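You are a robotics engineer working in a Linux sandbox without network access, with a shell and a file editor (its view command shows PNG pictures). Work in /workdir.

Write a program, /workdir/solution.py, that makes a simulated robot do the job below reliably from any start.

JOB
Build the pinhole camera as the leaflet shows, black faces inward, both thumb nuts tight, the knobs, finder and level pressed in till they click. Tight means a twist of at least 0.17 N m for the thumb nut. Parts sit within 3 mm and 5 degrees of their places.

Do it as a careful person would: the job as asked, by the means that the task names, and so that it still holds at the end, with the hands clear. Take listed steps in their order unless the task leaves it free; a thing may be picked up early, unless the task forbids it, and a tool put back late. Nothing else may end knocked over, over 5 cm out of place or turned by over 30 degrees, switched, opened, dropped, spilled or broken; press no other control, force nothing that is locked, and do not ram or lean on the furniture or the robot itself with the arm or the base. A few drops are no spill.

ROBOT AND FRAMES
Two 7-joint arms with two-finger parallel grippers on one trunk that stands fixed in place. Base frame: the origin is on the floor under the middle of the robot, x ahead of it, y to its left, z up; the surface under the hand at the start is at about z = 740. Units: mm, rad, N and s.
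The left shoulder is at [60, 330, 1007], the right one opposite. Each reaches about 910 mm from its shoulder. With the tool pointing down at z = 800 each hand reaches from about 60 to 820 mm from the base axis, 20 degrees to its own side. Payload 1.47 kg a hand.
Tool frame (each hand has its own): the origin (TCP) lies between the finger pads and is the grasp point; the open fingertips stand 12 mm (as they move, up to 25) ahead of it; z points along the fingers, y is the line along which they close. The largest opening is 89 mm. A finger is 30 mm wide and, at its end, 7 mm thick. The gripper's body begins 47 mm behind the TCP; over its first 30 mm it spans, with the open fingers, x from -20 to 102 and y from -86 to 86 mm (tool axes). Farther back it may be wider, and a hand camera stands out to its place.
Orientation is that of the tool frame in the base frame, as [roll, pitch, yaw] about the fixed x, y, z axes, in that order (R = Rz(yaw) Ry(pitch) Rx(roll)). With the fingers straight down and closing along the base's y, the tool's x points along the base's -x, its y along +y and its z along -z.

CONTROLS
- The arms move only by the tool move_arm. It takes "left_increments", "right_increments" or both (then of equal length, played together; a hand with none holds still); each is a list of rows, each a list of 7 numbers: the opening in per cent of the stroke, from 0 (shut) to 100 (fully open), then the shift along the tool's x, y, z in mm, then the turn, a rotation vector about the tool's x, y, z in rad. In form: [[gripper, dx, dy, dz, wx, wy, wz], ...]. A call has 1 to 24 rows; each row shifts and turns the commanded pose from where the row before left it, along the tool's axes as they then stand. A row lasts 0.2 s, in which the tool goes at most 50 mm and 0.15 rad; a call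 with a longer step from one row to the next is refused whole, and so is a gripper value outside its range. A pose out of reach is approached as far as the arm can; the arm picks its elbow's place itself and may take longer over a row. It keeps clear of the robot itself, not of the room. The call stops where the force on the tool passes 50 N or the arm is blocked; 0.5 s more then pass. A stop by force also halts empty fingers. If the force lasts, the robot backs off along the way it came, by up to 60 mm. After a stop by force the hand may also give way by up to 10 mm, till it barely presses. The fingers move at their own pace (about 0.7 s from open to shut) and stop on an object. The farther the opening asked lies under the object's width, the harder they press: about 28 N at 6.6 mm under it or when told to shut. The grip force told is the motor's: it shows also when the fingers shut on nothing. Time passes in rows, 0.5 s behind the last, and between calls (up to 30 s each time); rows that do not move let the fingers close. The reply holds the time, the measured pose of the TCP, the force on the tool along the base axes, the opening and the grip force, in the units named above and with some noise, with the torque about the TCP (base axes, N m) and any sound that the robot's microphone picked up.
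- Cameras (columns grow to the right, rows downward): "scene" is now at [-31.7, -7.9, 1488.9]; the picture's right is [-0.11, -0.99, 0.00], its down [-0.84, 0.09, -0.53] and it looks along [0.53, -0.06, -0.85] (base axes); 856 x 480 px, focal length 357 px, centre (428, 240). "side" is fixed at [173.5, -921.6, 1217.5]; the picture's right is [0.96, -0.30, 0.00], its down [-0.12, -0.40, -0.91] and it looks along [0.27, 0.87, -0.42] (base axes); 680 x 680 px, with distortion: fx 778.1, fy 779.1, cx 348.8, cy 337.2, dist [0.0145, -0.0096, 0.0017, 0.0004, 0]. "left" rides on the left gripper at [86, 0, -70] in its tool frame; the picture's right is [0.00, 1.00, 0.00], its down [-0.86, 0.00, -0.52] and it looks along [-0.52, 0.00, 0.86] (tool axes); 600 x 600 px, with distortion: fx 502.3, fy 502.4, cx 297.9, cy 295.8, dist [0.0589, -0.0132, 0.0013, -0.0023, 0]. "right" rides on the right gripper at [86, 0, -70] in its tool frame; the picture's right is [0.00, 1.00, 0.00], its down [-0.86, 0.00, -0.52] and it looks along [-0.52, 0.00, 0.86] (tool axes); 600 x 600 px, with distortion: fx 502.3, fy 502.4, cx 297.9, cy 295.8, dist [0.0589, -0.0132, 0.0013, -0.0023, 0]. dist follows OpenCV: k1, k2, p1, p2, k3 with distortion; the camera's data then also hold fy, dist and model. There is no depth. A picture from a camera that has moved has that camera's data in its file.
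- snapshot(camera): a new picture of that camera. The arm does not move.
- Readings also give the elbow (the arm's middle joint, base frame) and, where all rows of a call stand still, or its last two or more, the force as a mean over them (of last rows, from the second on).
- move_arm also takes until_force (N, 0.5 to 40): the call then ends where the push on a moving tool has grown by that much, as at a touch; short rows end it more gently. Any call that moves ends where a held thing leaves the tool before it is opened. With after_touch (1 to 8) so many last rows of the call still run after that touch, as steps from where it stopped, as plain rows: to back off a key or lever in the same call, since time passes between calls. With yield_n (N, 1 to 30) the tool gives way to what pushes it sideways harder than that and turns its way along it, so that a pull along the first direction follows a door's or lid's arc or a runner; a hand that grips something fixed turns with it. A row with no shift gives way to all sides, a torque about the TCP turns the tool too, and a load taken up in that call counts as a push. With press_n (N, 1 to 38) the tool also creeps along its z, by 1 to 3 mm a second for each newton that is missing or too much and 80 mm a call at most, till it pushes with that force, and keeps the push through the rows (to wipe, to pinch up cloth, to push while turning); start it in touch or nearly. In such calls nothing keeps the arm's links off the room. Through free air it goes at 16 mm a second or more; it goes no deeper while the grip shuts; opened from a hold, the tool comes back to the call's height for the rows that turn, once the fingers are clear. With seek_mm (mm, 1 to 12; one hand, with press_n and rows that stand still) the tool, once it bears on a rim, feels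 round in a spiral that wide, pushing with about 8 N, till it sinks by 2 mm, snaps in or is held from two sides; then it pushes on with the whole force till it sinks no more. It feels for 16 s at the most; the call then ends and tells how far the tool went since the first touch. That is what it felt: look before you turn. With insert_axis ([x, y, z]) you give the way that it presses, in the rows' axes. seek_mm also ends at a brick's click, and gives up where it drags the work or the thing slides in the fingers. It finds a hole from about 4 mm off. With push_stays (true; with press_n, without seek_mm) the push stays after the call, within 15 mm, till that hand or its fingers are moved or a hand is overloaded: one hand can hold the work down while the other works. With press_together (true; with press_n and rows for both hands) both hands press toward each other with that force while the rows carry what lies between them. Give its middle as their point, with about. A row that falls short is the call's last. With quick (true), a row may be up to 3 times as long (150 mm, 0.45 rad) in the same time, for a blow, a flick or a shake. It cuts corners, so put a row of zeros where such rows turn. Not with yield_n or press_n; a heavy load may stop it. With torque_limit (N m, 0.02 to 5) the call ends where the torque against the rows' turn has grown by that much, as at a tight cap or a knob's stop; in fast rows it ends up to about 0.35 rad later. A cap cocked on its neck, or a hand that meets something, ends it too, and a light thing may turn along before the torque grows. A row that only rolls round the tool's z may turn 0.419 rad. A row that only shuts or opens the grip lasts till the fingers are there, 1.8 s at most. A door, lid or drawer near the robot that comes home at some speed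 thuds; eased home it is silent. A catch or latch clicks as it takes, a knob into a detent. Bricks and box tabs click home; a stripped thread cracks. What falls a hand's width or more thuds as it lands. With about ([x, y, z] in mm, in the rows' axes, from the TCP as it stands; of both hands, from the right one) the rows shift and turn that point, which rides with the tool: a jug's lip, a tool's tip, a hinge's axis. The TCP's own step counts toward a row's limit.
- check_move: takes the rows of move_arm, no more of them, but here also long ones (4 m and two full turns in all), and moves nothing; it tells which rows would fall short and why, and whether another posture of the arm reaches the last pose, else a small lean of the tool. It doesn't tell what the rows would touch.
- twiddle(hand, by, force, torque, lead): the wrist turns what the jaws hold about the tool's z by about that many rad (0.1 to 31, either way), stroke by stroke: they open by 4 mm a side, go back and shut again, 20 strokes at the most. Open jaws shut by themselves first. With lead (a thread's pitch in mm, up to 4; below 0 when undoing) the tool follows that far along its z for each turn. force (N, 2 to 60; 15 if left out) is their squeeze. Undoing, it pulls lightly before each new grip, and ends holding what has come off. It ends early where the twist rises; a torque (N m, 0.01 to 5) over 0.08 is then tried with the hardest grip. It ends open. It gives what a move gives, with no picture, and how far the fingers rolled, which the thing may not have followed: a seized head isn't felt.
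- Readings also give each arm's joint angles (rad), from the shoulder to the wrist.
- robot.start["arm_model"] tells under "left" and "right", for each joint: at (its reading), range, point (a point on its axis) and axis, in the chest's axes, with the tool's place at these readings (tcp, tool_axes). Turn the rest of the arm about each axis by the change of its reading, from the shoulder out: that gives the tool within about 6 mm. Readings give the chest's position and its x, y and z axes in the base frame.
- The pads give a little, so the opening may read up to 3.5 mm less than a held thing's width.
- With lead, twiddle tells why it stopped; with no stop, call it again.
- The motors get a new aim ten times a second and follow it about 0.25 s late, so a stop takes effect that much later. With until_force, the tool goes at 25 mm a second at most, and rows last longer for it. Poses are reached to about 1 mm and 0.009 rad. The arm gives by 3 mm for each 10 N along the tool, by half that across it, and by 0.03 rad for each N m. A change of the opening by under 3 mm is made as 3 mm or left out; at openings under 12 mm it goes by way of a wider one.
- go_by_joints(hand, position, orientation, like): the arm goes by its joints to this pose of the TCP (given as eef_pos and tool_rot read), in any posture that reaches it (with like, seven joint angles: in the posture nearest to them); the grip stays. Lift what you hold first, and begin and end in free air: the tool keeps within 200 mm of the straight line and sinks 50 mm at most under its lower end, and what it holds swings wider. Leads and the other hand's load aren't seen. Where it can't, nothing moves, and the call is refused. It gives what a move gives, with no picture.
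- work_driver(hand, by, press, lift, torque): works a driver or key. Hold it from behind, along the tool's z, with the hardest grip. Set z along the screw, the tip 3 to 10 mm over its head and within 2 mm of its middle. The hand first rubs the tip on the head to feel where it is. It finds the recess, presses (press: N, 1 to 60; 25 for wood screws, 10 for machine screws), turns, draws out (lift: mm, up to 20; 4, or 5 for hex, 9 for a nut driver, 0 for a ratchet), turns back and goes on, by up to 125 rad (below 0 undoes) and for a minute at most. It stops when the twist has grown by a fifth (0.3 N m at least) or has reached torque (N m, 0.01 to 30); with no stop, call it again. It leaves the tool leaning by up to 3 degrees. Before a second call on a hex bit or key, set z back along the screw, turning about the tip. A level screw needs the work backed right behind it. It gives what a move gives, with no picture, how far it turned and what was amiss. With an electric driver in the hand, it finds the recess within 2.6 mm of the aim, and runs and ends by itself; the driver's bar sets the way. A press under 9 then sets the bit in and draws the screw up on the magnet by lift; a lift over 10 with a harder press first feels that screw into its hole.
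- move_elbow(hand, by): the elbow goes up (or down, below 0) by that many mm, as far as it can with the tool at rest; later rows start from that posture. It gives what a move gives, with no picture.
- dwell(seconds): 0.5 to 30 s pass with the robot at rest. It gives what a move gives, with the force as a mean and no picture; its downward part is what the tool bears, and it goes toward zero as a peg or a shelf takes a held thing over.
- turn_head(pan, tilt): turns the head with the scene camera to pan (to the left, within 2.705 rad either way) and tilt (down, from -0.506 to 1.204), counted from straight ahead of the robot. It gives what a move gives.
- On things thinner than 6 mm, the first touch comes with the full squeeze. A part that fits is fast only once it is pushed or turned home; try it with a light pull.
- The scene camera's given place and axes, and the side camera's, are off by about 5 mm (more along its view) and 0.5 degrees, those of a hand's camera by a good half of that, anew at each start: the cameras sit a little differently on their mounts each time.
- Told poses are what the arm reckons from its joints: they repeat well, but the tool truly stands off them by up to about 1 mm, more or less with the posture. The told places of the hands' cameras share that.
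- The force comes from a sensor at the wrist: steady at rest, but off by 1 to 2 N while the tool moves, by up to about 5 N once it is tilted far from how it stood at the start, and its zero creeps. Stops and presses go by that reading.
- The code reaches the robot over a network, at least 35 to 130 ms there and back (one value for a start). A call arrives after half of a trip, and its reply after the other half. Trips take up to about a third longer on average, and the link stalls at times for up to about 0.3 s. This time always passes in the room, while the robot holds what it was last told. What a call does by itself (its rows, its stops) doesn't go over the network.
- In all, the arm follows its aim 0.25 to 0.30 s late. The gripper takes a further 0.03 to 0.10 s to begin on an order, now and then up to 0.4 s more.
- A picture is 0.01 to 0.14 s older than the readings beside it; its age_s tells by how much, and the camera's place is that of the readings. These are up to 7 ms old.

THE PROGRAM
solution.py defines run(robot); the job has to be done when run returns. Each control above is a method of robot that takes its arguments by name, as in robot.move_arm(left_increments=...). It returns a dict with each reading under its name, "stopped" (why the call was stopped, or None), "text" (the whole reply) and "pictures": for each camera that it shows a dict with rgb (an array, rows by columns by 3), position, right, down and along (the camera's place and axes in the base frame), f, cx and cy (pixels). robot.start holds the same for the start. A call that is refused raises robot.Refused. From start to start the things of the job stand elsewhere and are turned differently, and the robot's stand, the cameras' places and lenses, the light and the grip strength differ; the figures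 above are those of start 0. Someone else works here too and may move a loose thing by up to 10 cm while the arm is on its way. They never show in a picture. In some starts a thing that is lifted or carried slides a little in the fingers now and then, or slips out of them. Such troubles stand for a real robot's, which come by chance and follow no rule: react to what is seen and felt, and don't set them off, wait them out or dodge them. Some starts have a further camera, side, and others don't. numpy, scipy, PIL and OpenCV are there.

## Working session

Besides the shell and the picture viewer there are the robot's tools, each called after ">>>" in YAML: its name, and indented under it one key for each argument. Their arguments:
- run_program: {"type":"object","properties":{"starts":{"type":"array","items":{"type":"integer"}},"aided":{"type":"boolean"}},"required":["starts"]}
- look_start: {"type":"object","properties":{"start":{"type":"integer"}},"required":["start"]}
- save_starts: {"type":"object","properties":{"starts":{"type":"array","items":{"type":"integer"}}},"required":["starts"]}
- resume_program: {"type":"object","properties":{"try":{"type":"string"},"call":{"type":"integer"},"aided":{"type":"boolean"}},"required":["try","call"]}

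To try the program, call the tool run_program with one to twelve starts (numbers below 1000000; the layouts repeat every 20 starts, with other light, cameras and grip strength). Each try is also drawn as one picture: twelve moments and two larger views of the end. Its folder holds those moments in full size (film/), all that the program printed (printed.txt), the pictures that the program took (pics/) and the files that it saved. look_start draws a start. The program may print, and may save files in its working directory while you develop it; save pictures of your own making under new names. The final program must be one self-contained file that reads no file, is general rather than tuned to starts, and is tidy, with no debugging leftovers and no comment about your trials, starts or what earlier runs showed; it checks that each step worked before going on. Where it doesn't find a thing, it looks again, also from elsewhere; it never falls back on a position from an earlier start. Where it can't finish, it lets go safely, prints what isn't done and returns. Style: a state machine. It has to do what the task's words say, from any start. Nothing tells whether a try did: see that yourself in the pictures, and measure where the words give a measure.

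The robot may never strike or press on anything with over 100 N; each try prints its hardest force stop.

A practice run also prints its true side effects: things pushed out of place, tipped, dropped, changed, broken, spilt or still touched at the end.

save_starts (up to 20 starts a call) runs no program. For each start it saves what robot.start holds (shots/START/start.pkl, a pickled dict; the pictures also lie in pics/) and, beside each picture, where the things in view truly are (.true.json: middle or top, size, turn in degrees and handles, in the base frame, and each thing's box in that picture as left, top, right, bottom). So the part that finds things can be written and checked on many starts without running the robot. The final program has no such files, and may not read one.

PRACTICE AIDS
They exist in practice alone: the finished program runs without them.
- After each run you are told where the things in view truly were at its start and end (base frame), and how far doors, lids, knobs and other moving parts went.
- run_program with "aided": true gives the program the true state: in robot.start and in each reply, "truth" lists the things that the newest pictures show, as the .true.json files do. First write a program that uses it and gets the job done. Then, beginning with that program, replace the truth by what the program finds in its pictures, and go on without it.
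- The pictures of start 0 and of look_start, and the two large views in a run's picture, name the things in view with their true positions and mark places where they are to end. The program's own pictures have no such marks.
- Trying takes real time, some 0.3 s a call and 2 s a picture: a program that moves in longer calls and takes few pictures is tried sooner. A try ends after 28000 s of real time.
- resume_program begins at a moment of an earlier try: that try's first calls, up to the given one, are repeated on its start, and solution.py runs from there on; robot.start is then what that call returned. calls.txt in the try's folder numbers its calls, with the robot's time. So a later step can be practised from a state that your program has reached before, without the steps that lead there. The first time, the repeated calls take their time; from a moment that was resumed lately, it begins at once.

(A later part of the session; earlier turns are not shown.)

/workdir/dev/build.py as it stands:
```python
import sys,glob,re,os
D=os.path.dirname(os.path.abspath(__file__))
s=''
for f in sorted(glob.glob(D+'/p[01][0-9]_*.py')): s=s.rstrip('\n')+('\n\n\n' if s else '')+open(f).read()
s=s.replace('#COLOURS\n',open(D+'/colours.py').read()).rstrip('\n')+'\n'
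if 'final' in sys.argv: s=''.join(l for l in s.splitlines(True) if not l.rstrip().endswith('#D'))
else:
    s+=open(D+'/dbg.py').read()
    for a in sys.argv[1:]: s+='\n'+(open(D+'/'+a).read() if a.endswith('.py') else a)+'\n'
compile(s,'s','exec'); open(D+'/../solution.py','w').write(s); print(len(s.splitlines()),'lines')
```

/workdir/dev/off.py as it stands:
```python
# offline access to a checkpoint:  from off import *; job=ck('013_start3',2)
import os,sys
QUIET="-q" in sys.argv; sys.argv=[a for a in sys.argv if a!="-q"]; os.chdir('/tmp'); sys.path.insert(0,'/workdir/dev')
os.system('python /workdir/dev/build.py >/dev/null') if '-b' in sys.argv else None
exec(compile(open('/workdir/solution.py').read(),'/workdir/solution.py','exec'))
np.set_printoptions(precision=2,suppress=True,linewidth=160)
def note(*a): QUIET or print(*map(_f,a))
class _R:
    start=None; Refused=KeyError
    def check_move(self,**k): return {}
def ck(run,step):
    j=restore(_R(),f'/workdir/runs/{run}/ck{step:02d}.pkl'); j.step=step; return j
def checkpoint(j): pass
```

```bash
cd /workdir/dev; cat p11_job.py
```

```text
# ---------------------------------------------------------------- the job as a state machine

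CLICKS = ("knob", "level", "finder")
EASY, TRIES, PATIENCE = 6.5, 12, 9
NUT_TWIST, NUT_LEAD, NUT_START = 0.24, 0.8, 6.8


def next_aim(tried):
    """The likeliest offset of a hole that was missed at the offsets tried (tool's x, y)."""
    cells = np.array(grid(np.arange(-4, 4.1, 0.25), np.arange(-3, 3.1, 0.25)))
    belief = (1 + ((cells / (1.0, 0.6)) ** 2).sum(1)) ** -2
    for miss in tried:
        belief *= 1 - 0.92 * np.exp(-(((cells - miss) / 0.6) ** 2).sum(1) ** 2)
    near = np.linalg.norm(cells[:, None] - cells, axis=2) < 0.55
    return cells[(near @ belief).argmax()]


class Job(Cell):
    """Each state is a method that does its work and returns the next state.

    step is the leaflet's step at hand, thing the part for it and plan the way to take it. target
    is where the part is to go: its seat (in the base's frame), or the table when staging.
    slack lists the steps whose nuts are run down but not tight yet.
    """

    def __init__(self, robot):
        super().__init__(robot)
        self.overview, self.head = [], None
        self.step = self.thing = self.plan = self.seat = self.target = self.last_seen = self.idle = None
        self.staging, self.tried, self.slack, self.shunned = False, [], [], set()
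        self.troubles = self.stagings = self.restarts = self.presses = 0

    @property
    def arm(self):
        return self.plan.arm

    @property
    def kind(self):
        return KINDS[STEPS[self.step][0]]

    def run(self, state):
        while state:
            note("==", state.__name__)  #D
            try:
                state = state()
            except (Trouble, self.robot.Refused) as trouble:
                print(f"{state.__name__}: {trouble}")
                note("TROUBLE", state.__name__, trouble)  #D
                self.troubles += 1
                state = self.recover if self.troubles < PATIENCE + 4 else None

    # Finding out how things stand

    def survey(self):
        """Pictures of the whole table, and a first look for the base."""
        order = sorted(self.arms, key=lambda arm: -arm.side * arm.T[1, 3])
        self.overview, self.bench = [], Bench()
        for arm in order:
            self.park(arm)
            self.overview.append((arm, arm.look()))
        for arm in order:
            middle = (490 + 60 * (-1) ** self.troubles * min(self.troubles, 1), arm.side * 120, TABLE)
            if self.travel(arm, arm.viewpoint(middle, 540 - 25 * self.troubles, -arm.side * 0.2)):
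                self.overview.append((arm, arm.look()))
            self.park(arm)
        self.head = self.head_view()
        self.bench.survey([view for _, view in self.overview], self.head, ("tray", "rack", "base"))
        if self.bench.missing("base"):
            raise Trouble("the base isn't found")
        return self.set_up

    def set_up(self):
        """Calibrates both hands on the base and reads the table with them."""
        for arm in self.arms:
            self.calibrate(arm)
        for arm, view in self.overview:
            view.T = view.tool @ arm.mount
        self.bench.things = [self.bench.base]
        self.bench.survey([view for _, view in self.overview], self.head, ("tray", "rack") + LOOSE)
        self.look_for(LOOSE)
        self.surveyed = True
        return self.choose

    def choose(self):
        """Takes up the leaflet's next step, with the nearest part for it."""
        todo = [step for step in range(len(STEPS)) if step not in self.bench.built]
        if self.slack and STEPS[todo[0]][0] != "thumb nut":
            if self.step < todo[0]: self.step = todo[0]; checkpoint(self); self.step -= 1  #D
            return self.tighten
        if not todo:
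            return self.finish
        if todo[0] != self.step:
            self.step, self.shunned, self.last_seen = todo[0], set(), None
            self.troubles = self.stagings = self.restarts = 0
            checkpoint(self)  #D
        seat = (self.bench.base.T @ STEPS[self.step][1])[:3, 3]
        things = self.bench.named(self.kind.name)
        if not things or self.last_seen is not None:
            return self.search
        self.thing = min(things, key=lambda thing: norm(thing.middle - seat))
        return self.make_plan if self.thing.slotted and self.kind.spin != 1 and not self.troubles else self.inspect

    def search(self):
        """Looks for a part whose place isn't known, first where it was last seen."""
        first, self.last_seen = self.last_seen, None
        self.look_for([self.kind.name], first)
        if not self.bench.named(self.kind.name):
            raise Trouble(f"no {self.kind.name} is found")
        return self.choose

    def inspect(self):
        """A close look at the part, to tell how it lies."""
        thing, views, find = self.thing, [], None
        if thing.slotted and self.troubles:
            self.locate_holder(thing)
        for leans in ((0.4, 0.6, 0.15), (0.6, 0.8, 0.3)):
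            view = self.handiest_view(thing.middle, 190 + thing.kind.shape.radius, leans, None, (thing,), views)
            if view:
                views.append(view)
                find = self.bench.refind(thing, views, True)
                show("inspect", views[-1], find, thing)  #D
            if find and find.merit > 1.4 and find.support > 0.68:
                break
        if find:
            thing.T = find.T
            return self.make_plan
        if self.troubles or not thing.slotted:
            self.bench.things.remove(thing)
            self.bench.mistakes.append((thing.kind, thing.middle))
            self.last_seen = thing.middle
        raise Trouble(f"the {thing.kind.name} isn't where it was seen")

    # Taking a part

    def make_plan(self):
        """Chooses hand and grasp: straight to the seat, or else by way of the table."""
        kind, bench = self.kind, self.bench
        solids, seat = bench.solids(self.thing), bench.base.T @ STEPS[self.step][1]
        picks = Sites(alike(kind, self.thing.T), solids)
        seats = Sites([seat @ likeness for likeness in kind.likenesses()], solids, kind.fall,
                      steepest=0.04 if kind.name == "thumb nut" else STEEPEST)
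        costs = {arm: 0.4 * arm.parked for arm in self.arms}
        plan = direct = self.first_possible(plans(kind, picks, seats, costs))
        if self.stagings < 5 and (direct is None or direct.cost > EASY):
            limit = direct.cost - 2.5 if direct else np.inf
            stands = leading_on(kind, stages(kind, kind.stands, bench, solids), [seats], costs, limit)
            plan = self.first_possible(plans(kind, picks, stands, costs)) or direct
            for rest in rests_from(kind, self.thing.T)[::-1]:
                if plan is None:
                    stops = leading_on(kind, stages(kind, [rest], bench, solids), [seats, stands], costs)
                    plan = self.first_possible(plans(kind, picks, stops, costs))
            plan = plan or self.first_possible(handovers(kind, picks, seats, costs))
            if plan is None and not self.stagings:
                stops = stages(kind, rests_from(kind, self.thing.T), bench, solids)
                plan = self.first_possible(plans(kind, picks, stops, costs))
        if FORCE(self): plan = self.first_possible(handovers(kind, picks, seats, costs)) or plan  #D
        if plan is None:
            self.shunned = set()
            raise Trouble(f"no way to take the {kind.name}")
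        self.adopt(plan, plan is not direct)
        note("plan", kind.name, "STAGE" * self.staging, plan.arm.hand, plan.cost, "tip", apply(plan.grasp.G, (0, 0, tip_at(plan.grasp.width))), "tilts", tilts(plan.pick.tool) * 57.3, tilts(plan.place.tool) * 57.3, "gap", plan.pick.gap, "early", plan.place.early)  #D
        return self.approach

    def adopt(self, plan, staging):
        self.plan, self.staging, self.target = plan, staging, plan.place.part
        self.seat = inv(self.bench.base.T) @ plan.place.part

    def first_possible(self, candidates):
        """The first of some plans that the arm can go through, by the robot's own word."""
        refused = set()
        for plan in candidates:
            if plan.sort not in self.shunned | refused:
                if self.within_reach(plan):
                    return plan
                refused.add(plan.sort)
                if len(refused) == 10:
                    break
        return None

    def approach(self):
        """Goes to the part with the fingers just wide enough, and looks at it once more."""
        arm, pick, thing = self.arm, self.plan.pick, self.thing
        arm.grip = 100 * pick.gap / STROKE
        if not self.travel(arm, pick.tool @ shift(z=-BACK_OFF)) or not arm.reaches([pick.tool]):
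            self.shunned.add(self.plan.sort)
            return self.make_plan
        view = arm.look()
        find = self.bench.refind(thing, [view], False)
        show("approach", view, find, thing)  #D
        if not find:
            raise Trouble(f"the {self.kind.name} isn't seen before the fingers")
        found = spun_like(self.kind, find.T, thing.T)
        change, thing.T = found @ inv(thing.T), found
        far, angle = apart(change @ pick.part, pick.part)
        if far > 7 or angle > 0.15:
            raise Trouble(f"the {self.kind.name} doesn't lie as it did")
        pick.part, pick.tool = change @ pick.part, change @ pick.tool
        return self.grip

    def shut(self, arm, plan):
        """Shuts the fingers, which must stop at the width of the part."""
        width = plan.grasp.width
        arm.set_gap(0)
        note("gap", arm.gap, width, arm.force)  #D
        if not -min(3.0, 0.6 * width) < arm.gap - width < 1.5:
            arm.set_gap(plan.pick.gap)
            self.shunned.add(plan.sort)
            raise Trouble("the grip missed")
        arm.load_width = min(arm.gap, width)

    def grip(self):
        arm, pick, grasp = self.arm, self.plan.pick, self.plan.grasp
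        arm.follow(backed(pick.tool, BACK_OFF - 5))
        if not arm.follow([pick.tool], until_force=8) and apart(arm.T, pick.tool)[0] > 2:
            self.shunned.add(self.plan.sort)
            raise Trouble("the fingers met something")
        arm.settle(pick.tool, (0, 0, 15))
        self.shut(arm, self.plan)
        miss = inv(arm.T) @ pick.tool
        arm.load = self.kind.shape, pose(miss[:3, 3] * (1, 0, 1), rot(rotvec(miss) * (0, 1, 0))) @ inv(grasp.G)
        self.bench.things = [thing for thing in self.bench.things if thing is not self.thing]
        if not arm.follow([cleared(arm.aim, arm.balls(), self.obstacles())], stride=16) and arm.stopped:
            raise Trouble(f"the {self.kind.name} can't be lifted")
        return self.hand_over if self.plan.then else self.carry

    def hand_over(self):
        """Gives the part to the other hand, which takes it in the way that the seat needs."""
        giver, plan = self.arm, self.plan.then
        taker, shape = plan.arm, self.kind.shape
        self.shunned.add(self.plan.sort)
        if not self.travel(giver, self.plan.place.tool):
            raise Trouble(f"no way to carry the {self.kind.name}")
        self.measure_load(giver, giver.look())
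        part, taker.grip = giver.T @ giver.load[1], 100 * plan.pick.gap / STROKE
        tool, hand = part @ plan.grasp.G, (hand_shape(round(giver.gap)), giver.T)
        if not (self.move(taker, tool @ shift(z=-70), [hand, (shape, part)]) and taker.reaches([tool])
                and taker.follow(backed(tool, 25, 0), stride=15, until_force=5)):
            raise Trouble("the hands don't get together")
        taker.settle(tool, PINCH)
        show("handover", taker.look(), [(shape, part)])  #D
        self.shut(taker, plan)
        taker.load, giver.load = (shape, inv(plan.grasp.G)), None
        giver.set_gap(self.plan.place.gap)
        giver.follow(backed(giver.aim, 70), stride=15)
        self.adopt(plan, False)
        self.park(giver, [(hand_shape(round(taker.gap)), taker.T), (shape, part)])
        return self.carry

    # Setting it in place

    def over_target(self, height):
        """The tool's pose that holds the part so high over where it is to go."""
        return raised(self.target @ inv(self.arm.load[1]), height)

    def foot(self):
        """The middle of the held part's lower end in the tool frame."""
        shape = self.kind.shape
        return apply(inv(self.over_target(0)), self.target[:3, 3] - shape.lowest(self.target[:3, :3]) * UP)

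    def height(self):
        return self.arm.T[2, 3] - self.over_target(0)[2, 3]

    def offset(self):
        """How far the part's foot is from over its place, across and along the jaws."""
        return self.sideways() @ (apply(self.arm.T, self.foot()) - apply(self.over_target(0), self.foot()))

    def sideways(self):
        across = unit(self.arm.T[:3, 1] * (1, 1, 0))
        return np.array([cross(across, UP), across])

    def sight(self, doubt=False):
        """Measures the part in the fingers and the camera under it in one picture."""
        arm = self.arm
        view = arm.look()
        if doubt:
            self.measure_load(arm, view)
        else:
            arm.load = arm.load[0], self.fit_load(arm, view, arm.load[1])[0]
        held = [(arm.load[0], view.tool @ arm.load[1])]
        if not self.staging:
            if not self.locate_base(view, held) and doubt:
                self.find_base(arm)
            self.target = self.locate_host(view, self.kind.hosts, held) @ self.seat
        show("sight", view, held + [self.bench.base.solid])  #D

    def carry(self):
        """Brings the part over its place, which may have moved meanwhile."""
        arm = self.arm
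        for _ in range(4):
            if not self.travel(arm, cleared(self.over_target(0), arm.balls(), self.obstacles())):
                self.shunned.add(self.plan.sort)
                raise Trouble(f"no way to carry the {self.kind.name}")
            self.sight(True)
            if norm(self.offset()) < 20:
                return self.set_down if self.staging else self.align
        raise Trouble("the camera isn't made out")

    def set_down(self):
        """Stands the part on the table, to be taken again in another way."""
        arm = self.arm
        arm.follow([self.over_target(self.height()), self.over_target(14)], stride=20)
        arm.settle(self.over_target(14), within=3)
        self.lower(-5, 3)
        self.thing, self.stagings = Thing(self.kind, self.target), self.stagings + 1
        self.shunned = set()
        self.let_go()
        self.bench.things.append(self.thing)
        return self.inspect

    def align(self):
        arm, hover = self.arm, self.kind.entry[0] + 4
        arm.follow([self.over_target(self.height()), self.over_target(min(self.height(), hover + 10))], stride=20)
        arm.follow([self.over_target(hover)], rest=1, until_force=5)
        for _ in range(3):
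            self.sight()
            goal = self.over_target(hover)
            far = apart(goal, arm.T)[0]
            if far > 15:
                return self.carry
            arm.settle(goal, self.foot())
            if far < 2.5:
                break
        self.tried, self.rig.clicked, self.idle = [], False, arm.force
        note("aligned", self.offset(), rotvec(inv(self.target) @ arm.T @ arm.load[1]) * 57.3)  #D
        return self.insert

    def lower(self, end, force=6):
        """Lowers the part to a height over its place, slowly where it meets something."""
        arm, path = self.arm, []
        start = height = self.height()
        while height > end:
            slow = any(-2 < height - mark < 5 for mark in (*self.kind.entry, 0))
            height = max(height - (1.4 if slow else 4), end)
            path.append(raised(arm.aim, height - start))
        if path:
            arm.follow(path, until_force=force)
        note("lowered", self.height(), self.offset(), arm.force)  #D
        return self.height()

    def insert(self):
        early = self.plan.place.early
        height = self.lower(early or -2)
        if self.kind.name == "thumb nut":
            return self.unjam if height > NUT_START else self.start_thread
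        if self.kind.name in CLICKS:
            return self.unjam if height > self.kind.entry[0] - 1.2 else self.release
        return self.unjam if height > max(early + 1.2, 4) else self.release

    def unjam(self):
        """Lifts a part that has met a rim and tries again, with a new look or a little aside."""
        arm, height = self.arm, self.height()
        if len(self.tried) == TRIES:
            raise Trouble(f"the {self.kind.name} sticks {height:.1f} mm over its seat")
        mark = min(self.kind.entry, key=lambda mark: abs(mark - height))
        if abs(mark - height) > 5 and (self.tried or self.kind.name == "top plate"):
            return self.draw_out
        if 1.5 < abs(mark - height) < 5:
            arm.load, height = (arm.load[0], inv(arm.T) @ raised(arm.T @ arm.load[1], mark - height)), mark
        touched = arm.T
        arm.follow([raised(arm.aim, 3)], rest=1)
        if len(self.tried) % 4 == 0:
            self.sight(height > self.kind.entry[0] - 3)
        self.tried.append(self.offset() + self.sideways() @ (apply(touched, self.foot()) - apply(arm.T, self.foot())))
        aside = next_aim(self.tried)
        arm.settle(pose(aside @ self.sideways()) @ self.over_target(height + 3), self.foot())
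        note("retry", len(self.tried), "missed", self.tried[-1], "aim", aside)  #D
        return self.insert

    def draw_out(self):
        """Draws out a part that sticks half way, and may have tilted in the fingers, for a new start."""
        arm = self.arm
        self.restarts += 1
        if self.restarts % 4 == 0:
            raise Trouble(f"the {self.kind.name} sticks half way")
        arm.follow([raised(arm.aim, self.kind.entry[0] + 12 - self.height())], stride=6)
        return self.carry

    def let_go(self):
        arm = self.arm
        arm.load = None
        arm.set_gap(self.plan.place.gap)
        arm.follow(backed(arm.aim, 30), stride=10)
        arm.grip = max(arm.grip, 60)
        arm.follow([raised(arm.aim, 25)], rest=1)

    def release(self):
        arm = self.arm
        self.plan.place.tool = arm.T
        self.let_go()
        self.presses = 0
        return self.press if self.kind.name in CLICKS else self.verify

    # Fastening and checking it

    def spin(self, wrist, **options):
        """Turns the part in the fingers about its own axis till the wrist stands at an angle."""
        arm, start = self.arm, self.arm.aim
        axis = pose(apply(start, self.foot()))
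        angles = np.linspace(0, arm.chain.sense * arm.q[6] - wrist, 19)
        done = arm.follow([axis @ turn(z=angle) @ inv(axis) @ start for angle in angles], **options)
        self.target = spun_like(self.kind, self.target, arm.T @ arm.load[1])
        self.seat = inv(self.bench.base.T) @ self.target
        return done

    def start_thread(self):
        """Turns the nut back and then on without letting go; a light pull tells whether it has caught."""
        arm = self.arm
        arm.follow([raised(arm.aim, -1)])
        self.spin(-2.6)
        note("back", self.height(), arm.force, self.idle)  #D
        if not self.spin(2.6, torque_limit=0.1):
            self.spin(-2.6)
            return self.unjam
        note("on", self.height(), arm.force)  #D
        for _ in range(5):
            arm.follow([raised(arm.aim, 1)], rest=2)
            note("pull", self.height(), arm.force - self.idle)  #D
            if arm.force[2] < self.idle[2] - 1.5:
                arm.follow([raised(arm.aim, -1)])
                return self.run_down
        self.spin(0)
        return self.unjam

    def run_down(self):
        """Takes the nut by its very middle and spins it down its post till it meets the top plate."""
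        arm = self.arm
        middle = apply(arm.T, self.foot())
        arm.load = None
        arm.set_gap(33)
        arm.settle(pose(middle + (3 + tip_at(25)) * UP, rot((yaw_of(arm.T) + math.pi) * UP) @ DOWN))
        for _ in range(4):
            reply = arm.call("twiddle", hand=arm.hand, by=20.0, force=15, torque=0.06, lead=NUT_LEAD)
            if reply["stopped"]:
                break
        self.plan.place.gap = arm.gap
        return self.release

    def tighten(self):
        """One hand holds the camera down by one nut while the other turns the other nut tight."""
        bench, step = self.bench, self.slack[0]
        seat = STEPS[step][1]
        near, far = (apply(bench.base.T, seat[:3, 3] * (k, 1, 1)) for k in (1, -1))
        arms = sorted(self.arms, key=lambda arm: arm.side * (far - near)[1])
        for arm, helper, needed in ((*arms, True), (*arms[::-1], True), (*arms, False), (*arms[::-1], False)):
            over = self.plumb(arm, near + (4 + tip_at(25)) * UP, 40)
            arm.grip = 100 * 40 / STROKE
            if self.travel(arm, raised(over, 35)) and (self.hold_down(helper, far + 14 * UP, over) or not needed):
                break
        else:
            raise Trouble("no way to the thumb nut")
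        if not self.locate_base(arm.look()):
            raise Trouble("the camera isn't made out")
        over = pose(apply(bench.base.T, seat[:3, 3]) - near) @ over
        if not arm.follow([raised(over, 30), over], until_force=8):
            raise Trouble("the fingers met something")
        arm.settle(over)
        reply = arm.call("twiddle", hand=arm.hand, by=8.0, force=30, torque=NUT_TWIST, lead=NUT_LEAD / 8)
        for each in (arm, helper):
            each.follow([raised(each.aim, 40 * (not each.parked))], stride=15)
        if "torque" not in (reply["stopped"] or ""):
            raise Trouble("the thumb nut isn't tight yet")
        self.slack.remove(step)
        return self.choose

    def press(self):
        """Presses the part home with the shut fingertips."""
        arm, shape = self.arm, self.kind.shape
        tool, arm.grip = self.plumb(arm, self.target[:3, 3] + (shape.hi[2] + tip_at(0)) * UP, 0), 0.0
        self.bench.things.append(Thing(self.kind, raised(self.target, min(self.kind.entry[0], 15))))
        moved = self.travel(arm, raised(tool, 24))
        self.bench.things.pop()
        if not moved:
            raise Trouble(f"no way to press the {self.kind.name}")
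        self.presses += 1
        arm.follow([raised(tool, lift) for lift in (19, 15, 12, 9, 6, 4, 2, 0, -2, -4)], until_force=4)
        note("touch", arm.T[2, 3] - tool[2, 3])  #D
        if arm.stopped and arm.T[2, 3] - tool[2, 3] < 8:
            arm.play([[0.0] * 7] * 8, press_n=23 + 5 * self.presses if self.kind.name in CLICKS else 8)
        note("pressed", arm.T[2, 3] - tool[2, 3], arm.force)  #D
        arm.follow([raised(tool, 25)], stride=10)
        arm.grip = 60
        arm.follow([raised(tool, 55)], rest=1)
        return self.verify

    def verify(self):
        """Looks whether the part sits on its seat, if need be from a second side."""
        bench, shape, view = self.bench, self.kind.shape, self.arm.look()
        clicked = self.kind.name not in CLICKS or self.rig.clicked
        for second in (False, True):
            if second:
                top = self.target[:3, 3] + shape.hi[2] * UP
                view = self.view_of(self.arm, top, 190, (0.6, 0.4), None, (bench.base,), [view]) or view
            self.locate_base(view, [(shape, self.target)])
            seat = bench.base.T @ self.seat
            T, share, count = fit(shape, seat, [view], (0.5, 0.5, 2, 0.005, 0.005, 0.01), about=seat[:3, 3],
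                                  others=[bench.base.solid], reaches=COARSE[1:])
            note("verify", (inv(seat) @ T)[:3, 3], rotvec(inv(seat) @ T) * 57.3, share, count)  #D
            show("verify", view, [(shape, T), bench.base.solid])  #D
            if share > 0.42 and apart(seat, T)[0] < 2.7 and (clicked or self.presses > 1):
                bench.build(self.step)
                self.slack += [self.step] * (self.kind.name == "thumb nut")
                return self.choose
        if self.presses < 1 + (self.kind.name in CLICKS) and self.kind.name != "thumb nut":
            return self.press
        if self.kind.name != "thumb nut" and not self.rig.clicked and self.restarts < 3:
            return self.retake
        self.last_seen = seat[:3, 3]
        raise Trouble(f"the {self.kind.name} isn't seen on its seat")

    def retake(self):
        """Takes a part that hasn't gone home up again, just where it was let go."""
        arm, plan = self.arm, self.plan
        self.restarts += 1
        plan.pick = Site(plan.place.tool @ inv(plan.grasp.G), plan.place.tool, plan.place.gap, 0.0)
        arm.grip = 100 * plan.pick.gap / STROKE
        if not self.travel(arm, plan.pick.tool @ shift(z=-BACK_OFF)):
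            raise Trouble(f"no way back to the {self.kind.name}")
        return self.grip

    # When something has gone wrong, and at the end

    def recover(self):
        """Frees the hands and takes the step up anew, or gives up."""
        if self.plan and self.bench.missing(self.kind.name) > 0 and self.last_seen is None:
            self.last_seen = self.arm.T[:3, 3]
        for arm in self.arms:
            if arm.load:
                self.put_down(arm)
            elif not arm.parked:
                self.withdraw(arm)
        if self.troubles >= PATIENCE:
            return self.finish
        return self.choose if self.surveyed else self.survey

    def put_down(self, arm):
        """Sets the part in the fingers on a free spot of the table, or else where it was taken."""
        kind, plan = self.kind, self.plan
        arm.follow([cleared(arm.aim, arm.balls(), self.obstacles())], stride=10)
        stops = stages(kind, rests_from(kind, plan.pick.part), self.bench, self.bench.solids())
        for plan.place in filter(None, (stops.best(arm, plan.grasp)[1], plan.pick)):
            self.target = plan.place.part
            if self.travel(arm, self.over_target(25)):
                break
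        self.lower(-5, 3)
        self.last_seen = arm.T[:3, 3]
        self.let_go()

    def finish(self):
        """Takes both hands clear and says what is left to do."""
        left = [name for step, (name, _) in enumerate(STEPS) if step not in self.bench.built]
        left += ["tightening a thumb nut"] * len(self.slack)
        print("Not done: " + ", ".join(left) if left else "The camera is built.")
        self.troubles = 2 * PATIENCE
        for arm in self.arms:
            self.park(arm)


def run(robot):
    job = Job(robot)
    job.run(job.survey)
```

```bash
cd /workdir/dev; cat p10_cell.py
```

```text
# ---------------------------------------------------------------- moving and looking

PINCH = np.array([0.0, 0.0, 16.0])


@functools.lru_cache(maxsize=None)
def blanket(height):
    """A layer over the whole table that stands for things whose places aren't known."""
    return Shape([box(1000, 1600, (0, height), "print")], step=500), shift(500, 0, TABLE)


def slide_cost(shape, A, B, pinch):
    """The evidence that it takes to believe in a slide from pose A to B. A turn about the pinch
    or a slide downward is likelier than any other."""
    x, y, z = apply(B @ inv(A), pinch) - pinch
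    return 0.25 * gone(shape, A, B) + 0.7 * math.hypot(x, y, max(z, 0))


class Cell:
    """The robot at its bench."""

    def __init__(self, robot):
        self.robot, self.rig, self.bench = robot, Rig(robot), Bench()
        self.arms, self.surveyed = self.rig.arms, False

    def obstacles(self, height=75, more=()):
        return Obstacles([*self.bench.solids(), *more, blanket(height if self.surveyed else 105)])

    def make_room(self, arm):
        for other in self.arms:
            if other is not arm and not other.parked:
                self.park(other)

    def move(self, arm, goal, more=()):
        """Moves an arm to goal, over what is in the way and any more solids; tells whether it got there."""
        for _ in range(2):
            paths = itertools.islice(routes(arm, goal, self.obstacles(more=more)), 0, 9, 2)
            path = next((path for path in paths if len(path) < 24 and arm.reaches(path)), None)
            if path is None:
                break
            if arm.follow(path, rest=1):
                arm.way_back = path[-2::-1]
                return True
            note("SHORT", arm.hand, apart(arm.T, goal), arm.stopped, arm.q)  #D
            if arm.stopped and "force" in arm.stopped:
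                raise Trouble(f"the {arm.hand} arm has met something")
        note("no route", arm.hand, goal[:3, 3])  #D
        return False

    def travel(self, arm, goal):
        self.make_room(arm)
        return self.move(arm, goal)

    def park(self, arm, more=()):
        """Takes an arm up and aside, if need be back the way it came, to see its half of the table."""
        goals = [arm.viewpoint((480, arm.side * 390, TABLE), 540, heading) for heading in (0, 0.8, -0.8)]
        while not any(self.move(arm, goal, more) for goal in goals) and arm.way_back:
            path, arm.way_back = arm.way_back, []
            arm.follow(path)
        arm.parked = True

    def withdraw(self, arm):
        """Draws an empty hand back along its fingers and up."""
        back = arm.aim @ shift(z=-20)
        arm.follow([back, cleared(back, arm.balls(), self.obstacles())], stride=15)

    def within_reach(self, plan):
        """Asks the robot whether the arm can go through a plan."""
        arm, path = plan.arm, []
        here, q = arm.aim, arm.q
        for site in (plan.pick, plan.place):
            above = raised(site.tool, 90)
            leg, q = swing(arm.chain, here, q, above)
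            path, here = path + leg[2:-1:2] + [above, site.tool, above], above
        self.make_room(arm)
        return len(path) < 24 and arm.reaches(path[:-1])

    def plumb(self, arm, place, gap):
        """A handy pose of the tool at a place, with the fingers straight down."""
        tools = [pose(place, self.bench.base.T[:3, :3] @ rot(k * math.pi / 4 * UP) @ DOWN) for k in range(8)]
        Q, costs = arm.chain.solve(tools, arm.q)
        obstacles = Obstacles(self.bench.solids())
        costs += 0.3 * np.abs(Q[:, 6] - arm.q[6]) - [room_for([tool], gap, obstacles, 3.0) for tool in tools]
        return tools[costs.argmin()]

    def head_view(self):
        return View(self.robot.snapshot(camera="scene")["pictures"]["scene"])

    def view_of(self, arm, target, far, leans=(0.3, 0.54, 0.1), heading=None, without=(), unlike=()):
        """A picture of a point from a pose that the arm gets to easily, or None. The line of sight
        may be hidden by the things without, and is to differ from those of the views unlike."""
        outward = math.atan2(target[1] - arm.side * 330, target[0] - 60)
        choices = grid((far, far + 60, far + 140), np.arange(-5, 7) * math.pi / 6, leans)
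        tools = np.array([arm.viewpoint(target, *choice) for choice in choices])
        Q, costs = arm.chain.solve(tools, arm.q)
        for k, (distance, bearing, lean) in enumerate(choices):
            costs[k] += (distance - far) / 30 + 0.4 * leans.index(lean) + (
                0.3 * abs(Q[k, 6] - arm.q[6]) if heading is None else 2 * abs(wrap(bearing - outward - heading)))
            costs[k] += sum(8 * max(0.0, 0.9 - angle_between((tools[k] @ arm.mount)[:3, 3] - target, view.eye - target))
                            for view in unlike)
        obstacles, balls, tries = self.obstacles(40), arm.balls(), 0
        for k in np.argsort(costs)[:np.isfinite(costs).sum()]:
            eye = (tools[k] @ arm.mount)[:3, 3]
            hidden = any(shape.cast(apply(inv(T), eye), (target - eye)[None] @ T[:3, :3], 4.0)[0][0] < 0.9
                         for shape, T in self.bench.solids(*without))
            if not hidden and is_free([tools[k]], balls, obstacles):
                if self.travel(arm, tools[k]):
                    return arm.look()
                tries += 1
                if tries == 4:
                    break
        return None

    def handiest_view(self, target, *wishes):
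        """As view_of, by the arm that is nearer or at work already, else by the other."""
        arms = sorted(self.arms, key=lambda arm: 150 * arm.parked - arm.side * target[1])
        return next(filter(None, (self.view_of(arm, target, *wishes) for arm in arms)), None)

    def look_for(self, names, first=None):
        """Looks over the table, patch by patch, as long as things of the kinds named are missing.
        A doubtful find counts only when no patch has shown a better one."""
        places, views = grid((380, 620), (0, 320, -320)), []
        if first is not None:
            places = [first[:2]] + sorted(places, key=lambda place: norm(place - first[:2]))
        for x, y in places:
            if all(self.bench.missing(name) <= 0 for name in names):
                return
            view = self.handiest_view(np.array([x, y, TABLE]), 360, (0.1, 0.3), 0, self.bench.things)
            if view:
                if view.sees(self.bench.base.middle[None])[0]:
                    self.locate_base(view)
                views.append(view)
                readings = [self.bench.read(view)]
                for name in names:
                    self.bench.seek(name, readings, CLEAR)
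                show("search", view, [t.solid for t in self.bench.named(*names)] + [self.bench.base.solid])  #D
        readings = [self.bench.read(view) for view in views]
        for name in names:
            self.bench.seek(name, readings)

    def calibrate(self, arm):
        """Measures how an arm's camera sits, from views of the base, and finds the base exactly."""
        base = self.bench.base
        target = base.T[:3, 3] + 35 * UP
        views = [self.view_of(arm, target, far, (lean,), heading, (base,)) for heading, lean, far in
                 ((0, 0.1, 260), (1.9, 0.54, 240), (0, 0.7, 240), (-1.9, 0.54, 240))]
        views = [view for view in views if view]
        readings, results = [Reading(view) for view in views], []
        for T in (base.T, base.T @ turn(z=math.pi)) if len(views) > 1 else ():
            for _ in range(2):
                for view in views:
                    view.T = view.tool @ arm.mount
                offsets = [-nudge(base.kind.shape, level(T), reading) for reading in readings]
                mount, T, share = calibrate(base.kind.shape, level(T), views, arm.mount, offsets)
            results.append((share, mount, T))
        share, mount, T = max(results, key=lambda result: result[0], default=(0, None, None))
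        note("calibrate", arm.hand, len(views), [r[0] for r in results])  #D
        if share < 0.62:
            raise Trouble("the base can't be made out")
        arm.mount, base.T = mount, level(T)

    def locate_base(self, view, others=()):
        """Fits the camera, as far as it is built, to a view; tells whether it was seen."""
        base = self.bench.base
        shape, others = base.kind.shape, list(others) + self.bench.solids(base)

        def fitted(T, loose):
            freedom = (loose, loose, 0.02, 0.0002, 0.0002, 0.01 * loose)
            return fit(shape, level(T), [view], freedom, others=near_to(others, shape, T), reaches=COARSE[1:])

        T, share, evidence = fitted(base.T, 1.2)
        note("base", (T - base.T)[:3, 3], wrap(yaw_of(T) - yaw_of(base.T)) * 57.3, share, evidence)  #D
        if share < 0.55:
            starts = [snap(shape, base.T @ turn(z=yaw), view, 12, others) for yaw in (0, -0.05, 0.05)]
            if evidence < 35:
                reading = Reading(view, self.bench.table, others)
                places = seeds(base.kind, [reading], 3, self.bench.floor) + [base.middle]
                finds = self.bench.finds(base.kind, [reading], places, 3, (base,))
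                starts += [nearer_way(find.T, base.T) for find in finds[:2]]
            moved = max((fitted(start, 4.0) for start in starts), key=lambda result: result[2])
            note("base moved?", (moved[0] - base.T)[:3, 3], moved[1:])  #D
            if moved[2] > max(1.25 * evidence + 8, 30):
                T, share, evidence = moved
        if evidence > (18 if share > 0.42 else 30):
            base.T = level(T)
        return evidence > 18

    def locate_holder(self, thing):
        """Finds anew the holder that a part stands in; the parts in it go with it."""
        bench = self.bench
        holder = bench.holder_of(thing)
        group = [holder] + [other for other in bench.things if other.slotted and bench.holder_of(other) is holder]
        view = self.handiest_view(holder.middle, 420, (0.1, 0.3), 0, bench.things)
        for find in bench.finds(holder.kind, [bench.read(view, *group)], [holder.middle], 3, group) if view else ():
            change = level(nearer_way(find.T, holder.T)) @ inv(holder.T)
            note("holder", holder.kind.name, apply(change, holder.middle) - holder.middle, yaw_of(change) * 57.3, find.merit)  #D
            for each in group:
                each.T = change @ each.T

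    def find_base(self, arm):
        """Looks for the base past the part in the fingers: crosswise, from either side, from higher up."""
        for lift, side, spin in ((50, 0, QUARTER), (0, 0, 0), (0, 1, 0), (90, 0, 0), (180, 1, 0)):
            view = self.look_aside(arm, side, lift, spin)
            if self.locate_base(view, [(arm.load[0], view.tool @ arm.load[1])]):
                show("aside", view, [self.bench.base.solid])  #D
                return view
        raise Trouble("the camera isn't made out")

    def locate_host(self, view, names, others):
        """The base's frame as the built parts named have it, which may sit a little off."""
        bench = self.bench
        if not names:
            return bench.base.T
        host = assembled(tuple(step for step in bench.built if STEPS[step][0] in names), False)
        rest = assembled(tuple(step for step in bench.built if STEPS[step][0] not in names))
        T, share, _ = fit(host, bench.base.T, [view], (0.4, 0.4, 0.02, 0.0002, 0.0002, 0.004), bench.base.T[:3, :3],
                          others=[(rest, bench.base.T), *others])
        note("host", (inv(bench.base.T) @ T)[:3, 3], wrap(yaw_of(T) - yaw_of(bench.base.T)) * 57.3, share)  #D
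        return level(T)

    def fit_load(self, arm, view, H, loose=False):
        """Fits the pose H of the part in the fingers to a view; returns the pose and its evidence.
        A part can roll only in a shallow grip, and a slight rise is the view's error of depth."""
        shape, axes, about = arm.load[0], view.tool[:3, :3], apply(view.tool, PINCH)
        start, others = view.tool @ H, [self.bench.base.solid]
        trials = [(start, (0.6, 0.25, 0.1, 0.003, 0.003, 0.002))]
        if loose:
            shallow = tip_at(arm.gap) - apply(H, shape.points)[:, 2].min() < 14
            roll = 0.01 if shallow else 0.002
            swings = [(0, pitch) for pitch in (0, -0.035, 0.035, -0.08, 0.08, -0.2, 0.2)]
            swings += [(-0.035, 0), (0.035, 0)] * int(shallow)
            swung = [twist(np.array([0, 0, 0, *swing, 0]), axes, about) @ start for swing in swings]
            trials = [(T, (0.6, 0.3, 0.6, roll, 0.03, 0.002)) for T in swung]
            for T in swung[:1] + swung[3:7]:
                trials.append((snap(shape, T, view, 12, others, axes.T[::2]), (2, 0.3, 2, roll, 0.05, 0.002)))
        results = [fit(shape, T, [view], freedom, axes, about, others, COARSE[1:] if loose else FINE)
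                   for T, freedom in trials]
        T, share, evidence = max(results, key=lambda result: result[2] - slide_cost(shape, start, result[0], about))
        rise, sight = (apply(T @ inv(start), about) - about)[2], about - view.eye
        if loose and 0 < rise < 2.5:
            T = pose(sight * rise / max(-sight[2], 60)) @ T
        D = inv(view.tool) @ T @ inv(H)  #D
        note("loose" if loose else "load", apply(D, PINCH) - PINCH, rotvec(D)[:2] * 57.3, share, evidence)  #D
        return inv(view.tool) @ T, evidence

    def has_slid(self, arm, view, held, slid):
        """Whether a view speaks clearly for the second of two fits of the part in the fingers."""
        shape, poses = arm.load[0], view.tool @ np.array([held[0], slid[0]])
        gains, areas = self.bench.read(view).score(shape, poses)
        lead = slid[1] - held[1] + 15 * (gains[1] - gains[0]) / (areas.max() + 200)
        doubt = (0.5 + 0.05 * abs(held[1])) * (1 if gone(shape, *poses) > 2 else 4)
        note("lead", lead, "needs", doubt + slide_cost(shape, *poses, apply(view.tool, PINCH)))  #D
        return lead > doubt + slide_cost(shape, *poses, apply(view.tool, PINCH))

    def look_aside(self, arm, side=0, lift=0, spin=0.0):
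        """A picture from a little before or behind the camera, or with the hand spun; it then comes back."""
        here, obstacles = arm.aim, Obstacles(self.bench.solids())
        up = cleared(raised(here, lift), arm.balls(), self.obstacles())
        asides = sorted((pose(60 * k * self.bench.base.T[:3, 1]) @ up for k in BOTH),
                        key=lambda T: T[:3, 3] @ -(here @ arm.mount)[:3, 2], reverse=bool(side))
        if spin:
            asides = [pose(up[:3, 3], rot(k * spin * UP) @ up[:3, :3]) for k in BOTH]
        aside = next((T for T in asides if is_free(between(up, T, 6), arm.balls(), obstacles, 10.0)
                      and arm.reaches([up, T])), raised(up, 30))
        arm.follow([up, aside], stride=20, rest=1)
        view = arm.look()
        arm.follow([up, here], stride=20, rest=1)
        return view

    def measure_load(self, arm, view):
        """Looks whether the part has slid in the fingers, and makes sure of a long slide."""
        shape, H = arm.load
        held, slid = (self.fit_load(arm, view, H, loose) for loose in (False, True))
        moved = self.has_slid(arm, view, held, slid)
        if moved and gone(shape, held[0], slid[0]) > 2:
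            show("slid", view, [(shape, view.tool @ slid[0]), (shape, view.tool @ held[0])])  #D
            view = self.look_aside(arm)
            held, slid = (self.fit_load(arm, view, T) for T, _ in (held, slid))
            moved = self.has_slid(arm, view, held, slid)
            show("slid2", view, [(shape, view.tool @ slid[0]), (shape, view.tool @ held[0])])  #D
            note("SLID" * int(moved))  #D
        arm.load = shape, (slid if moved else held)[0]

    def hold_down(self, arm, point, worker):
        """Sets the shut fingertips on a point and bears down, leaning away from the other hand,
        which is to spin about its z at the pose worker. Tells whether there was a way."""
        tips, radii = hand_balls(0)
        away = math.atan2(*(point - worker[:3, 3])[1::-1])
        tools = []
        for lean, bearing, spin in grid((0.3, 0.45, 0.6), (0, -0.6, 0.6), np.arange(4) * QUARTER):
            T = turn(z=away + bearing) @ turn(y=lean) @ turn(z=spin) @ pose(rotation=DOWN)
            points = apply(T, tips[radii == 0])
            tools.append(pose(point - points[points[:, 2] < points[:, 2].min() + 0.5].mean(0)) @ T)
        sweep = Shape([cyl(216, (-160, -45), "print"), cyl(130, (-400, 25), "print")], step=200)
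        Q, costs = arm.chain.solve(tools, arm.q)
        obstacles = Obstacles(self.bench.solids())
        for k, tool in enumerate(tools):
            room = Obstacles([(sweep, worker)]).room(apply(tool, tips), radii, 60.0)
            free = room > 20 and room_for([raised(tool, 4)], 0, obstacles) > 2
            costs[k] += tilts(tool) + 0.1 * abs(Q[k, 6] - arm.q[6]) - room / 20 if free else np.inf
        arm.grip = 0.0
        for k in np.argsort(costs)[:min(np.isfinite(costs).sum(), 8)]:
            if self.move(arm, raised(tools[k], 22)) and arm.reaches([raised(tools[k], -4)]):
                arm.follow([raised(tools[k], lift) for lift in (16, 11, 7, 4, 2, 0, -2, -4)], until_force=4)
                arm.play([[0.0] * 7] * 5, press_n=10, push_stays=True)
                note("held down", arm.hand, tilts(tools[k]) * 57.3, (arm.T - tools[k])[:3, 3], arm.force)  #D
                return True
        return False
```

```bash
cd /workdir/dev; export OMP_NUM_THREADS=1; cat /tmp/s8.py; (time timeout 550 python /tmp/s8.py -q 026_start53 026_start54 026_start55 026_start56 026_start57 026_start58) 2>&1 | cut -c1-220 | tail -40
```

```text
import sys; sys.path.insert(0,'/workdir/dev')
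from off import *
import off
def chain(j,thing,depth=0):
    out=''; j.thing=thing; j.stagings=0; j.shunned=set(); j.within_reach=lambda p:True
    while True:
        t=time.time()
        try: j.make_plan()
        except Trouble: return out+' NOWAY(%.0fs)'%(time.time()-t)
        p=j.plan; hand=getattr(p,'then',None)
        out+=' %s%s%.1f/%d-%d'%('H' if hand else 'S'*j.staging,p.arm.hand[0],p.cost,tilts(p.pick.tool)*57.3+.5,tilts(p.place.tool)*57.3+.5)+('e%d'%p.place.early if p.place.early>1 else '')+('(%.0fs)'%(time.time()-t) if time.time()-t>6 else '')
        if hand: out+='>%.1f/%d-%d'%(hand.cost,tilts(hand.pick.tool)*57.3+.5,tilts(hand.place.tool)*57.3+.5)
        if not j.staging or hand: return out
        thing.T=p.place.part; thing.slotted=False; j.stagings+=1
if __name__=='__main__':
  for run in sys.argv[1:]:
    j=ck(run,0); b=j.bench; line=run
    for step in range(19):
        j.step=step; things=b.named(j.kind.name); seat=(b.base.T@STEPS[step][1])[:3,3]
        if things:
            th=min(things,key=lambda t:norm(t.middle-seat)); line+=' |'+j.kind.name[:4]+chain(j,th); b.things.remove(th)
        else: line+=' |MISSING '+j.kind.name
        b.build(step)
    print(line,flush=True)
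026_start53 |roll r1.5/0-0 |roll r1.5/0-0 |baff l2.5/0-0 |baff l2.6/0-0 |film r2.2/15-15 |spoo r4.1/15-15e1 |end  l2.0/0-0 |end  r1.9/0-0 |fron Sl15.4/15-15 Sl9.8/45-45 r1.5/0-0 |wind l2.1/0-0 |pinh r4.9/15-15e16 |top  r
026_start54 |roll r1.5/0-0 |roll r1.5/0-0 |baff r2.5/15-15 |baff r3.7/15-15 |film r2.1/15-15 |spoo r4.1/15-15e1 |end  r2.0/0-0 |end  r2.0/0-0 |fron l3.5/15-15 |wind l2.7/15-15 |pinh r4.6/0-0e16 |top  r2.9/0-0e8 |thum r2.
026_start55 |roll r1.5/0-0 |roll r1.5/0-0 |baff r2.4/15-15 |baff l2.5/0-0 |film r1.7/0-0 |spoo r4.1/15-15e1 |end  r1.8/0-0 |end  r1.6/0-0 |fron Sl11.6/30-60 r1.9/0-0 |wind l2.0/0-0 |pinh r4.4/0-0e16 |top  r3.3/0-0e8 |thu
026_start56 |roll r1.5/0-0 |roll r1.5/0-0 |baff l2.4/0-0 |baff l2.4/0-0 |film r1.9/0-0 |spoo r4.1/15-15e1 |end  l2.6/15-15 |end  r2.0/15-15 |fron l2.1/0-0 |wind l2.4/0-0 |pinh r4.5/0-0e16 |top  r2.9/0-0e8 |thum r2.9/0-0 
026_start57 |roll r1.5/0-0 |roll r1.5/0-0 |baff r2.0/0-0 |baff r2.3/15-15 |film r1.8/0-0 |spoo l4.6/15-15e1 |end  r1.6/0-0 |end  l2.0/0-0 |fron Sl10.2/45-45 r1.6/0-0 |wind l2.1/0-0 |pinh r4.6/0-0e16 |top  r3.0/0-0e8 |thu
026_start58 |roll r1.5/0-0 |roll r1.5/0-0 |baff l2.5/0-0 |baff l2.6/0-0 |film r1.7/0-0 |spoo r4.2/15-15e1 |end  r1.6/0-0 |end  r1.8/0-0 |fron l1.9/0-0 |wind l2.1/0-0 |pinh l4.9/0-0e16 |top  r3.2/0-0e8 |thum r2.6/0-0 |thu

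real	7m33.165s
user	6m55.269s
sys	0m0.615s
```

```bash
cd /workdir/dev; export OMP_NUM_THREADS=1; grep -a CHECKPOINT /workdir/runs/026_start56/log.txt | tr '\n' ';' | cut -c1-900; echo; cat dbg.py; cat st.sh ls.sh; python build.py "RESUME='/workdir/runs/026_start56/ck11.pkl'"
```

```text
CHECKPOINT step 0 roller call 46;CHECKPOINT step 1 roller call 69;CHECKPOINT step 2 baffle call 96;CHECKPOINT step 3 baffle call 121;CHECKPOINT step 4 film roll call 148;CHECKPOINT step 5 spool call 177;CHECKPOINT step 6 end block call 203;CHECKPOINT step 7 end block call 229;CHECKPOINT step 8 front panel call 260;CHECKPOINT step 9 window panel call 291;CHECKPOINT step 10 pinhole plate call 323;CHECKPOINT step 11 top plate call 354;



# ---- development only
import pickle, time, os, traceback, re
_LOG=open('log.txt','a'); _N=[0,0,0.0]; _T0=time.time()
def _f(a):
    if isinstance(a,(float,np.floating)): return f'{a:.2f}'
    if isinstance(a,np.ndarray): return '['+' '.join(f'{x:.1f}' for x in a.ravel())+']'
    if isinstance(a,(list,tuple)): return '('+' '.join(map(_f,a))+')'
    return str(a)
def note(*a):
    if isinstance(a[0],str) and a[0]=='==': a=a+(f'call {_N[0]} t {_N[2]:.0f} real {time.time()-_T0:.0f}',)
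    print(*map(_f,a),file=_LOG,flush=True)
def show(tag,view,items,thing=None):
    if thing is not None:
        ok=items; f=ok or _JOB[0].bench.doubt; items=[(f.kind.shape,f.T)]
        note(tag,thing.kind.name,'moved' if ok else 'NOT FOUND',f.middle-thing.middle,apart(f.T,thing.T)[1]*57.3,'zz',f.T[2,2],'merit',f.merit,f.purity,f.support,f.halo)
    _N[1]+=1
    d=dict({k:v for k,v in view.__dict__.items() if k not in('tones','ridges')},blinds=[],rgb=cv2.imencode('.webp',view.rgb[...,::-1],[cv2.IMWRITE_WEBP_QUALITY,95])[1])
    d['gap']=view.blinds[0][0].boxes[3,1,1]*2-17 if view.blinds else 0
    pickle.dump((d,[((sh.solids,sh.discs,sh.lines,sh.step),T) for sh,T in items]),open(f'v{_N[1]:03d}_{tag}.pkl','wb'))
    note('pic',f'v{_N[1]:03d}_{tag}')
class _Proxy:
    def __init__(self,r): self.r=r; self.start=r.start; self.Refused=r.Refused
    def __getattr__(self,name):
        f=getattr(self.r,name)
        def g(**k):
            _N[0]+=1
            r=f(**k)
            if 'time' in r: _N[2]=r['time']
            if r.get('stopped'): note('STOPPED',name,r['stopped'])
            for key in r:
                if 'sound' in key or 'hear' in key: note('SOUND',key,r[key])
            x={k:r[k] for k in r if not re.search("eef_pos|tool_rot|ft_force|mean force|moment|finger_gap|gripper_force|joint|elbow|chest|head pan|^time|^text|^pictures|^stopped|heard|truth",k)}
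            if x and name not in("snapshot","check_move") and (name!="move_arm" or "seek_mm" in k or "torque_limit" in k): note("TEXT",x)
            return r
        return g
VERBOSE=True
def checkpoint(job):
    if _N[0]==0 and RESUME: return
    b=job.bench; _JOB[0]=job
    d=dict(things=[(t.kind.name,t.T,t.slotted) for t in b.things],clutter=[(sh.hi[0],T) for sh,T in b.clutter],table=b.table,built=b.built,slack=job.slack,
        arms=[{k:v for k,v in a.__dict__.items() if k not in('rig','chain','load')} for a in job.arms],start=_START)
    pickle.dump(d,open(f'ck{job.step:02d}.pkl','wb')); note('CHECKPOINT step',job.step,STEPS[job.step][0],'call',_N[0])
def restore(robot,path):
    d=pickle.load(open(path,'rb')); now=robot.start; robot.start=d['start']; job=Job(robot); b=job.bench
    _START.update(d['start'])
    for n,T,s in d['things']: b.things.append(Thing(KINDS.get(n,PROP),T)); b.things[-1].slotted=s
    b.clutter=[(Shape([cyl(2*r,(0,100),'print')],step=30),T) for r,T in d['clutter']]; b.table=d['table']; [b.build(s) for s in d['built']]; job.surveyed=True; job.slack=d.get('slack',[]); _JOB[0]=job
    for a,x in zip(job.arms,d['arms']): a.__dict__.update(x)
    return job
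_START={}; _JOB=[None]
RESUME=None
FORCE=lambda job: False
def run(robot):
    robot=_Proxy(robot)
    try:
        if RESUME:
            job=restore(robot,RESUME); job.run(job.choose)
        else:
            _START.update({k:robot.start[k] for k in robot.start.keys() if k not in('pictures','truth')})
            _START['pictures']={h:{k:(np.zeros((2,2,3),np.uint8) if k=='rgb' else robot.start['pictures'][h][k]) for k in robot.start['pictures'][h].keys()} for h in HANDS}
            _JOB[0]=job=Job(robot); job.run(job.survey)
    except Exception:
        note('CRASH',traceback.format_exc()); print('CRASH')
#!/bin/bash
# per-step retries and verify supports
for r in "$@"; do echo -n "$r: "; awk '/^CHECKPOINT/{if(n!="")printf "%s%s r%d %s| ",n,s,r,v; n=substr($4,1,4); r=0; v=""; s=""} /^retry/{r++} /^plan.*STAGE/{s=s"S"} /^verify/{v=$(NF-1)} /^TROUBLE|^CRASH/{s=s"!"} END{printf "%s%s r%d %s\n",n,s,r,v}' /workdir/runs/$r/log.txt; done
#!/bin/bash
# ls.sh run step [width]: log of one step, compact
awk -v s="$2" '/^CHECKPOINT/{on=($3==s)} on' /workdir/runs/$1/log.txt | grep -v '^== ' | grep -Ev "${4:-^$}" | sed 's/^STOPPED move_arm stopped in row.*changed by as much.*/stop/; s/^pic v0*\([0-9]*\).*/#\1/; s/^CHECKPOINT/CK/' | cut -c1-${3:-150} | tr '\n' '|'; echo
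2839 lines
```

>>> resume_program:
  try: "026_start56"
  call: 354

```text
start 56: the program ran to its end; ended at 976 s after 290 calls; force stops 9, the hardest at 70 N; side effects: pc top is still touched; pc nut1 is still touched; picture: runs/032_start56/film.png
truly, at the start (base frame, mm): camera base middle [527.0, -121.0, 790.0], turned -100.0 degrees; end block middle [733.0, 171.0, 775.0], turned 102.0 degrees; light baffle middle [451.0, 337.0, 778.0], turned -7.0 degrees; film roller middle [480.0, -410.0, 790.0], turned -90.0 degrees; end block middle [751.0, -394.0, 775.0], turned -123.0 degrees; light baffle middle [441.0, 258.0, 778.0], turned -7.0 degrees; film roller middle [480.0, -470.0, 790.0], turned -90.0 degrees; film roll middle [471.0, 28.0, 772.0], turned 36.0 degrees; empty spool middle [428.0, 148.0, 794.0], turned -97.0 degrees; front panel middle [630.0, 45.0, 775.0], turned -179.0 degrees; window panel middle [599.0, 274.0, 779.0], turned -97.0 degrees; pinhole plate middle [507.0, 139.0, 778.0], turned -97.0 degrees; sliding shutter middle [581.0, 130.0, 792.0], turned -97.0 degrees; top plate middle [622.0, -375.0, 772.0], turned -90.0 degrees; thumb nut middle [403.0, -301.0, 747.0], turned 36.0 degrees; thumb nut middle [351.0, -170.0, 747.0], turned 97.0 degrees
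truly, at the end (base frame, mm): camera base middle [544.0, -87.0, 790.0], turned -5.0 degrees; end block middle [464.0, -81.0, 789.0], turned 175.0 degrees; light baffle middle [574.0, -96.0, 788.0], turned -4.0 degrees; film roller middle [514.0, -68.0, 786.0], turned 34.0 degrees; end block middle [624.0, -93.0, 789.0], turned -5.0 degrees; light baffle middle [512.0, -90.0, 788.0], turned -5.0 degrees; film roller middle [576.0, -74.0, 786.0], turned 50.0 degrees; film roll middle [491.0, -82.0, 786.0], turned 11.0 degrees; empty spool middle [597.0, -91.0, 786.0], turned -43.0 degrees; front panel middle [542.0, -112.0, 789.0], turned -5.0 degrees; window panel middle [546.0, -62.0, 789.0], turned 175.0 degrees; pinhole plate middle [543.0, -107.0, 788.0], turned -5.0 degrees; sliding shutter middle [580.0, 131.0, 792.0], turned -97.0 degrees; top plate middle [544.0, -88.0, 828.0], turned -5.0 degrees; thumb nut middle [403.0, -301.0, 747.0], turned 36.0 degrees; thumb nut middle [464.0, -80.0, 839.0], turned -76.0 degrees
verify: the thumb nut isn't seen on its seat
carry: the camera isn't made out
recover: the part has slipped out of the fingers
carry: the camera isn't made out
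recover: the left arm has met something
recover: the left arm has met something
recover: the left arm has met something
recover: the left arm has met something
recover: the left arm has met something
recover: the left arm has met something
recover: the left arm has met something
recover: the left arm has met something
recover: the left arm has met something
```

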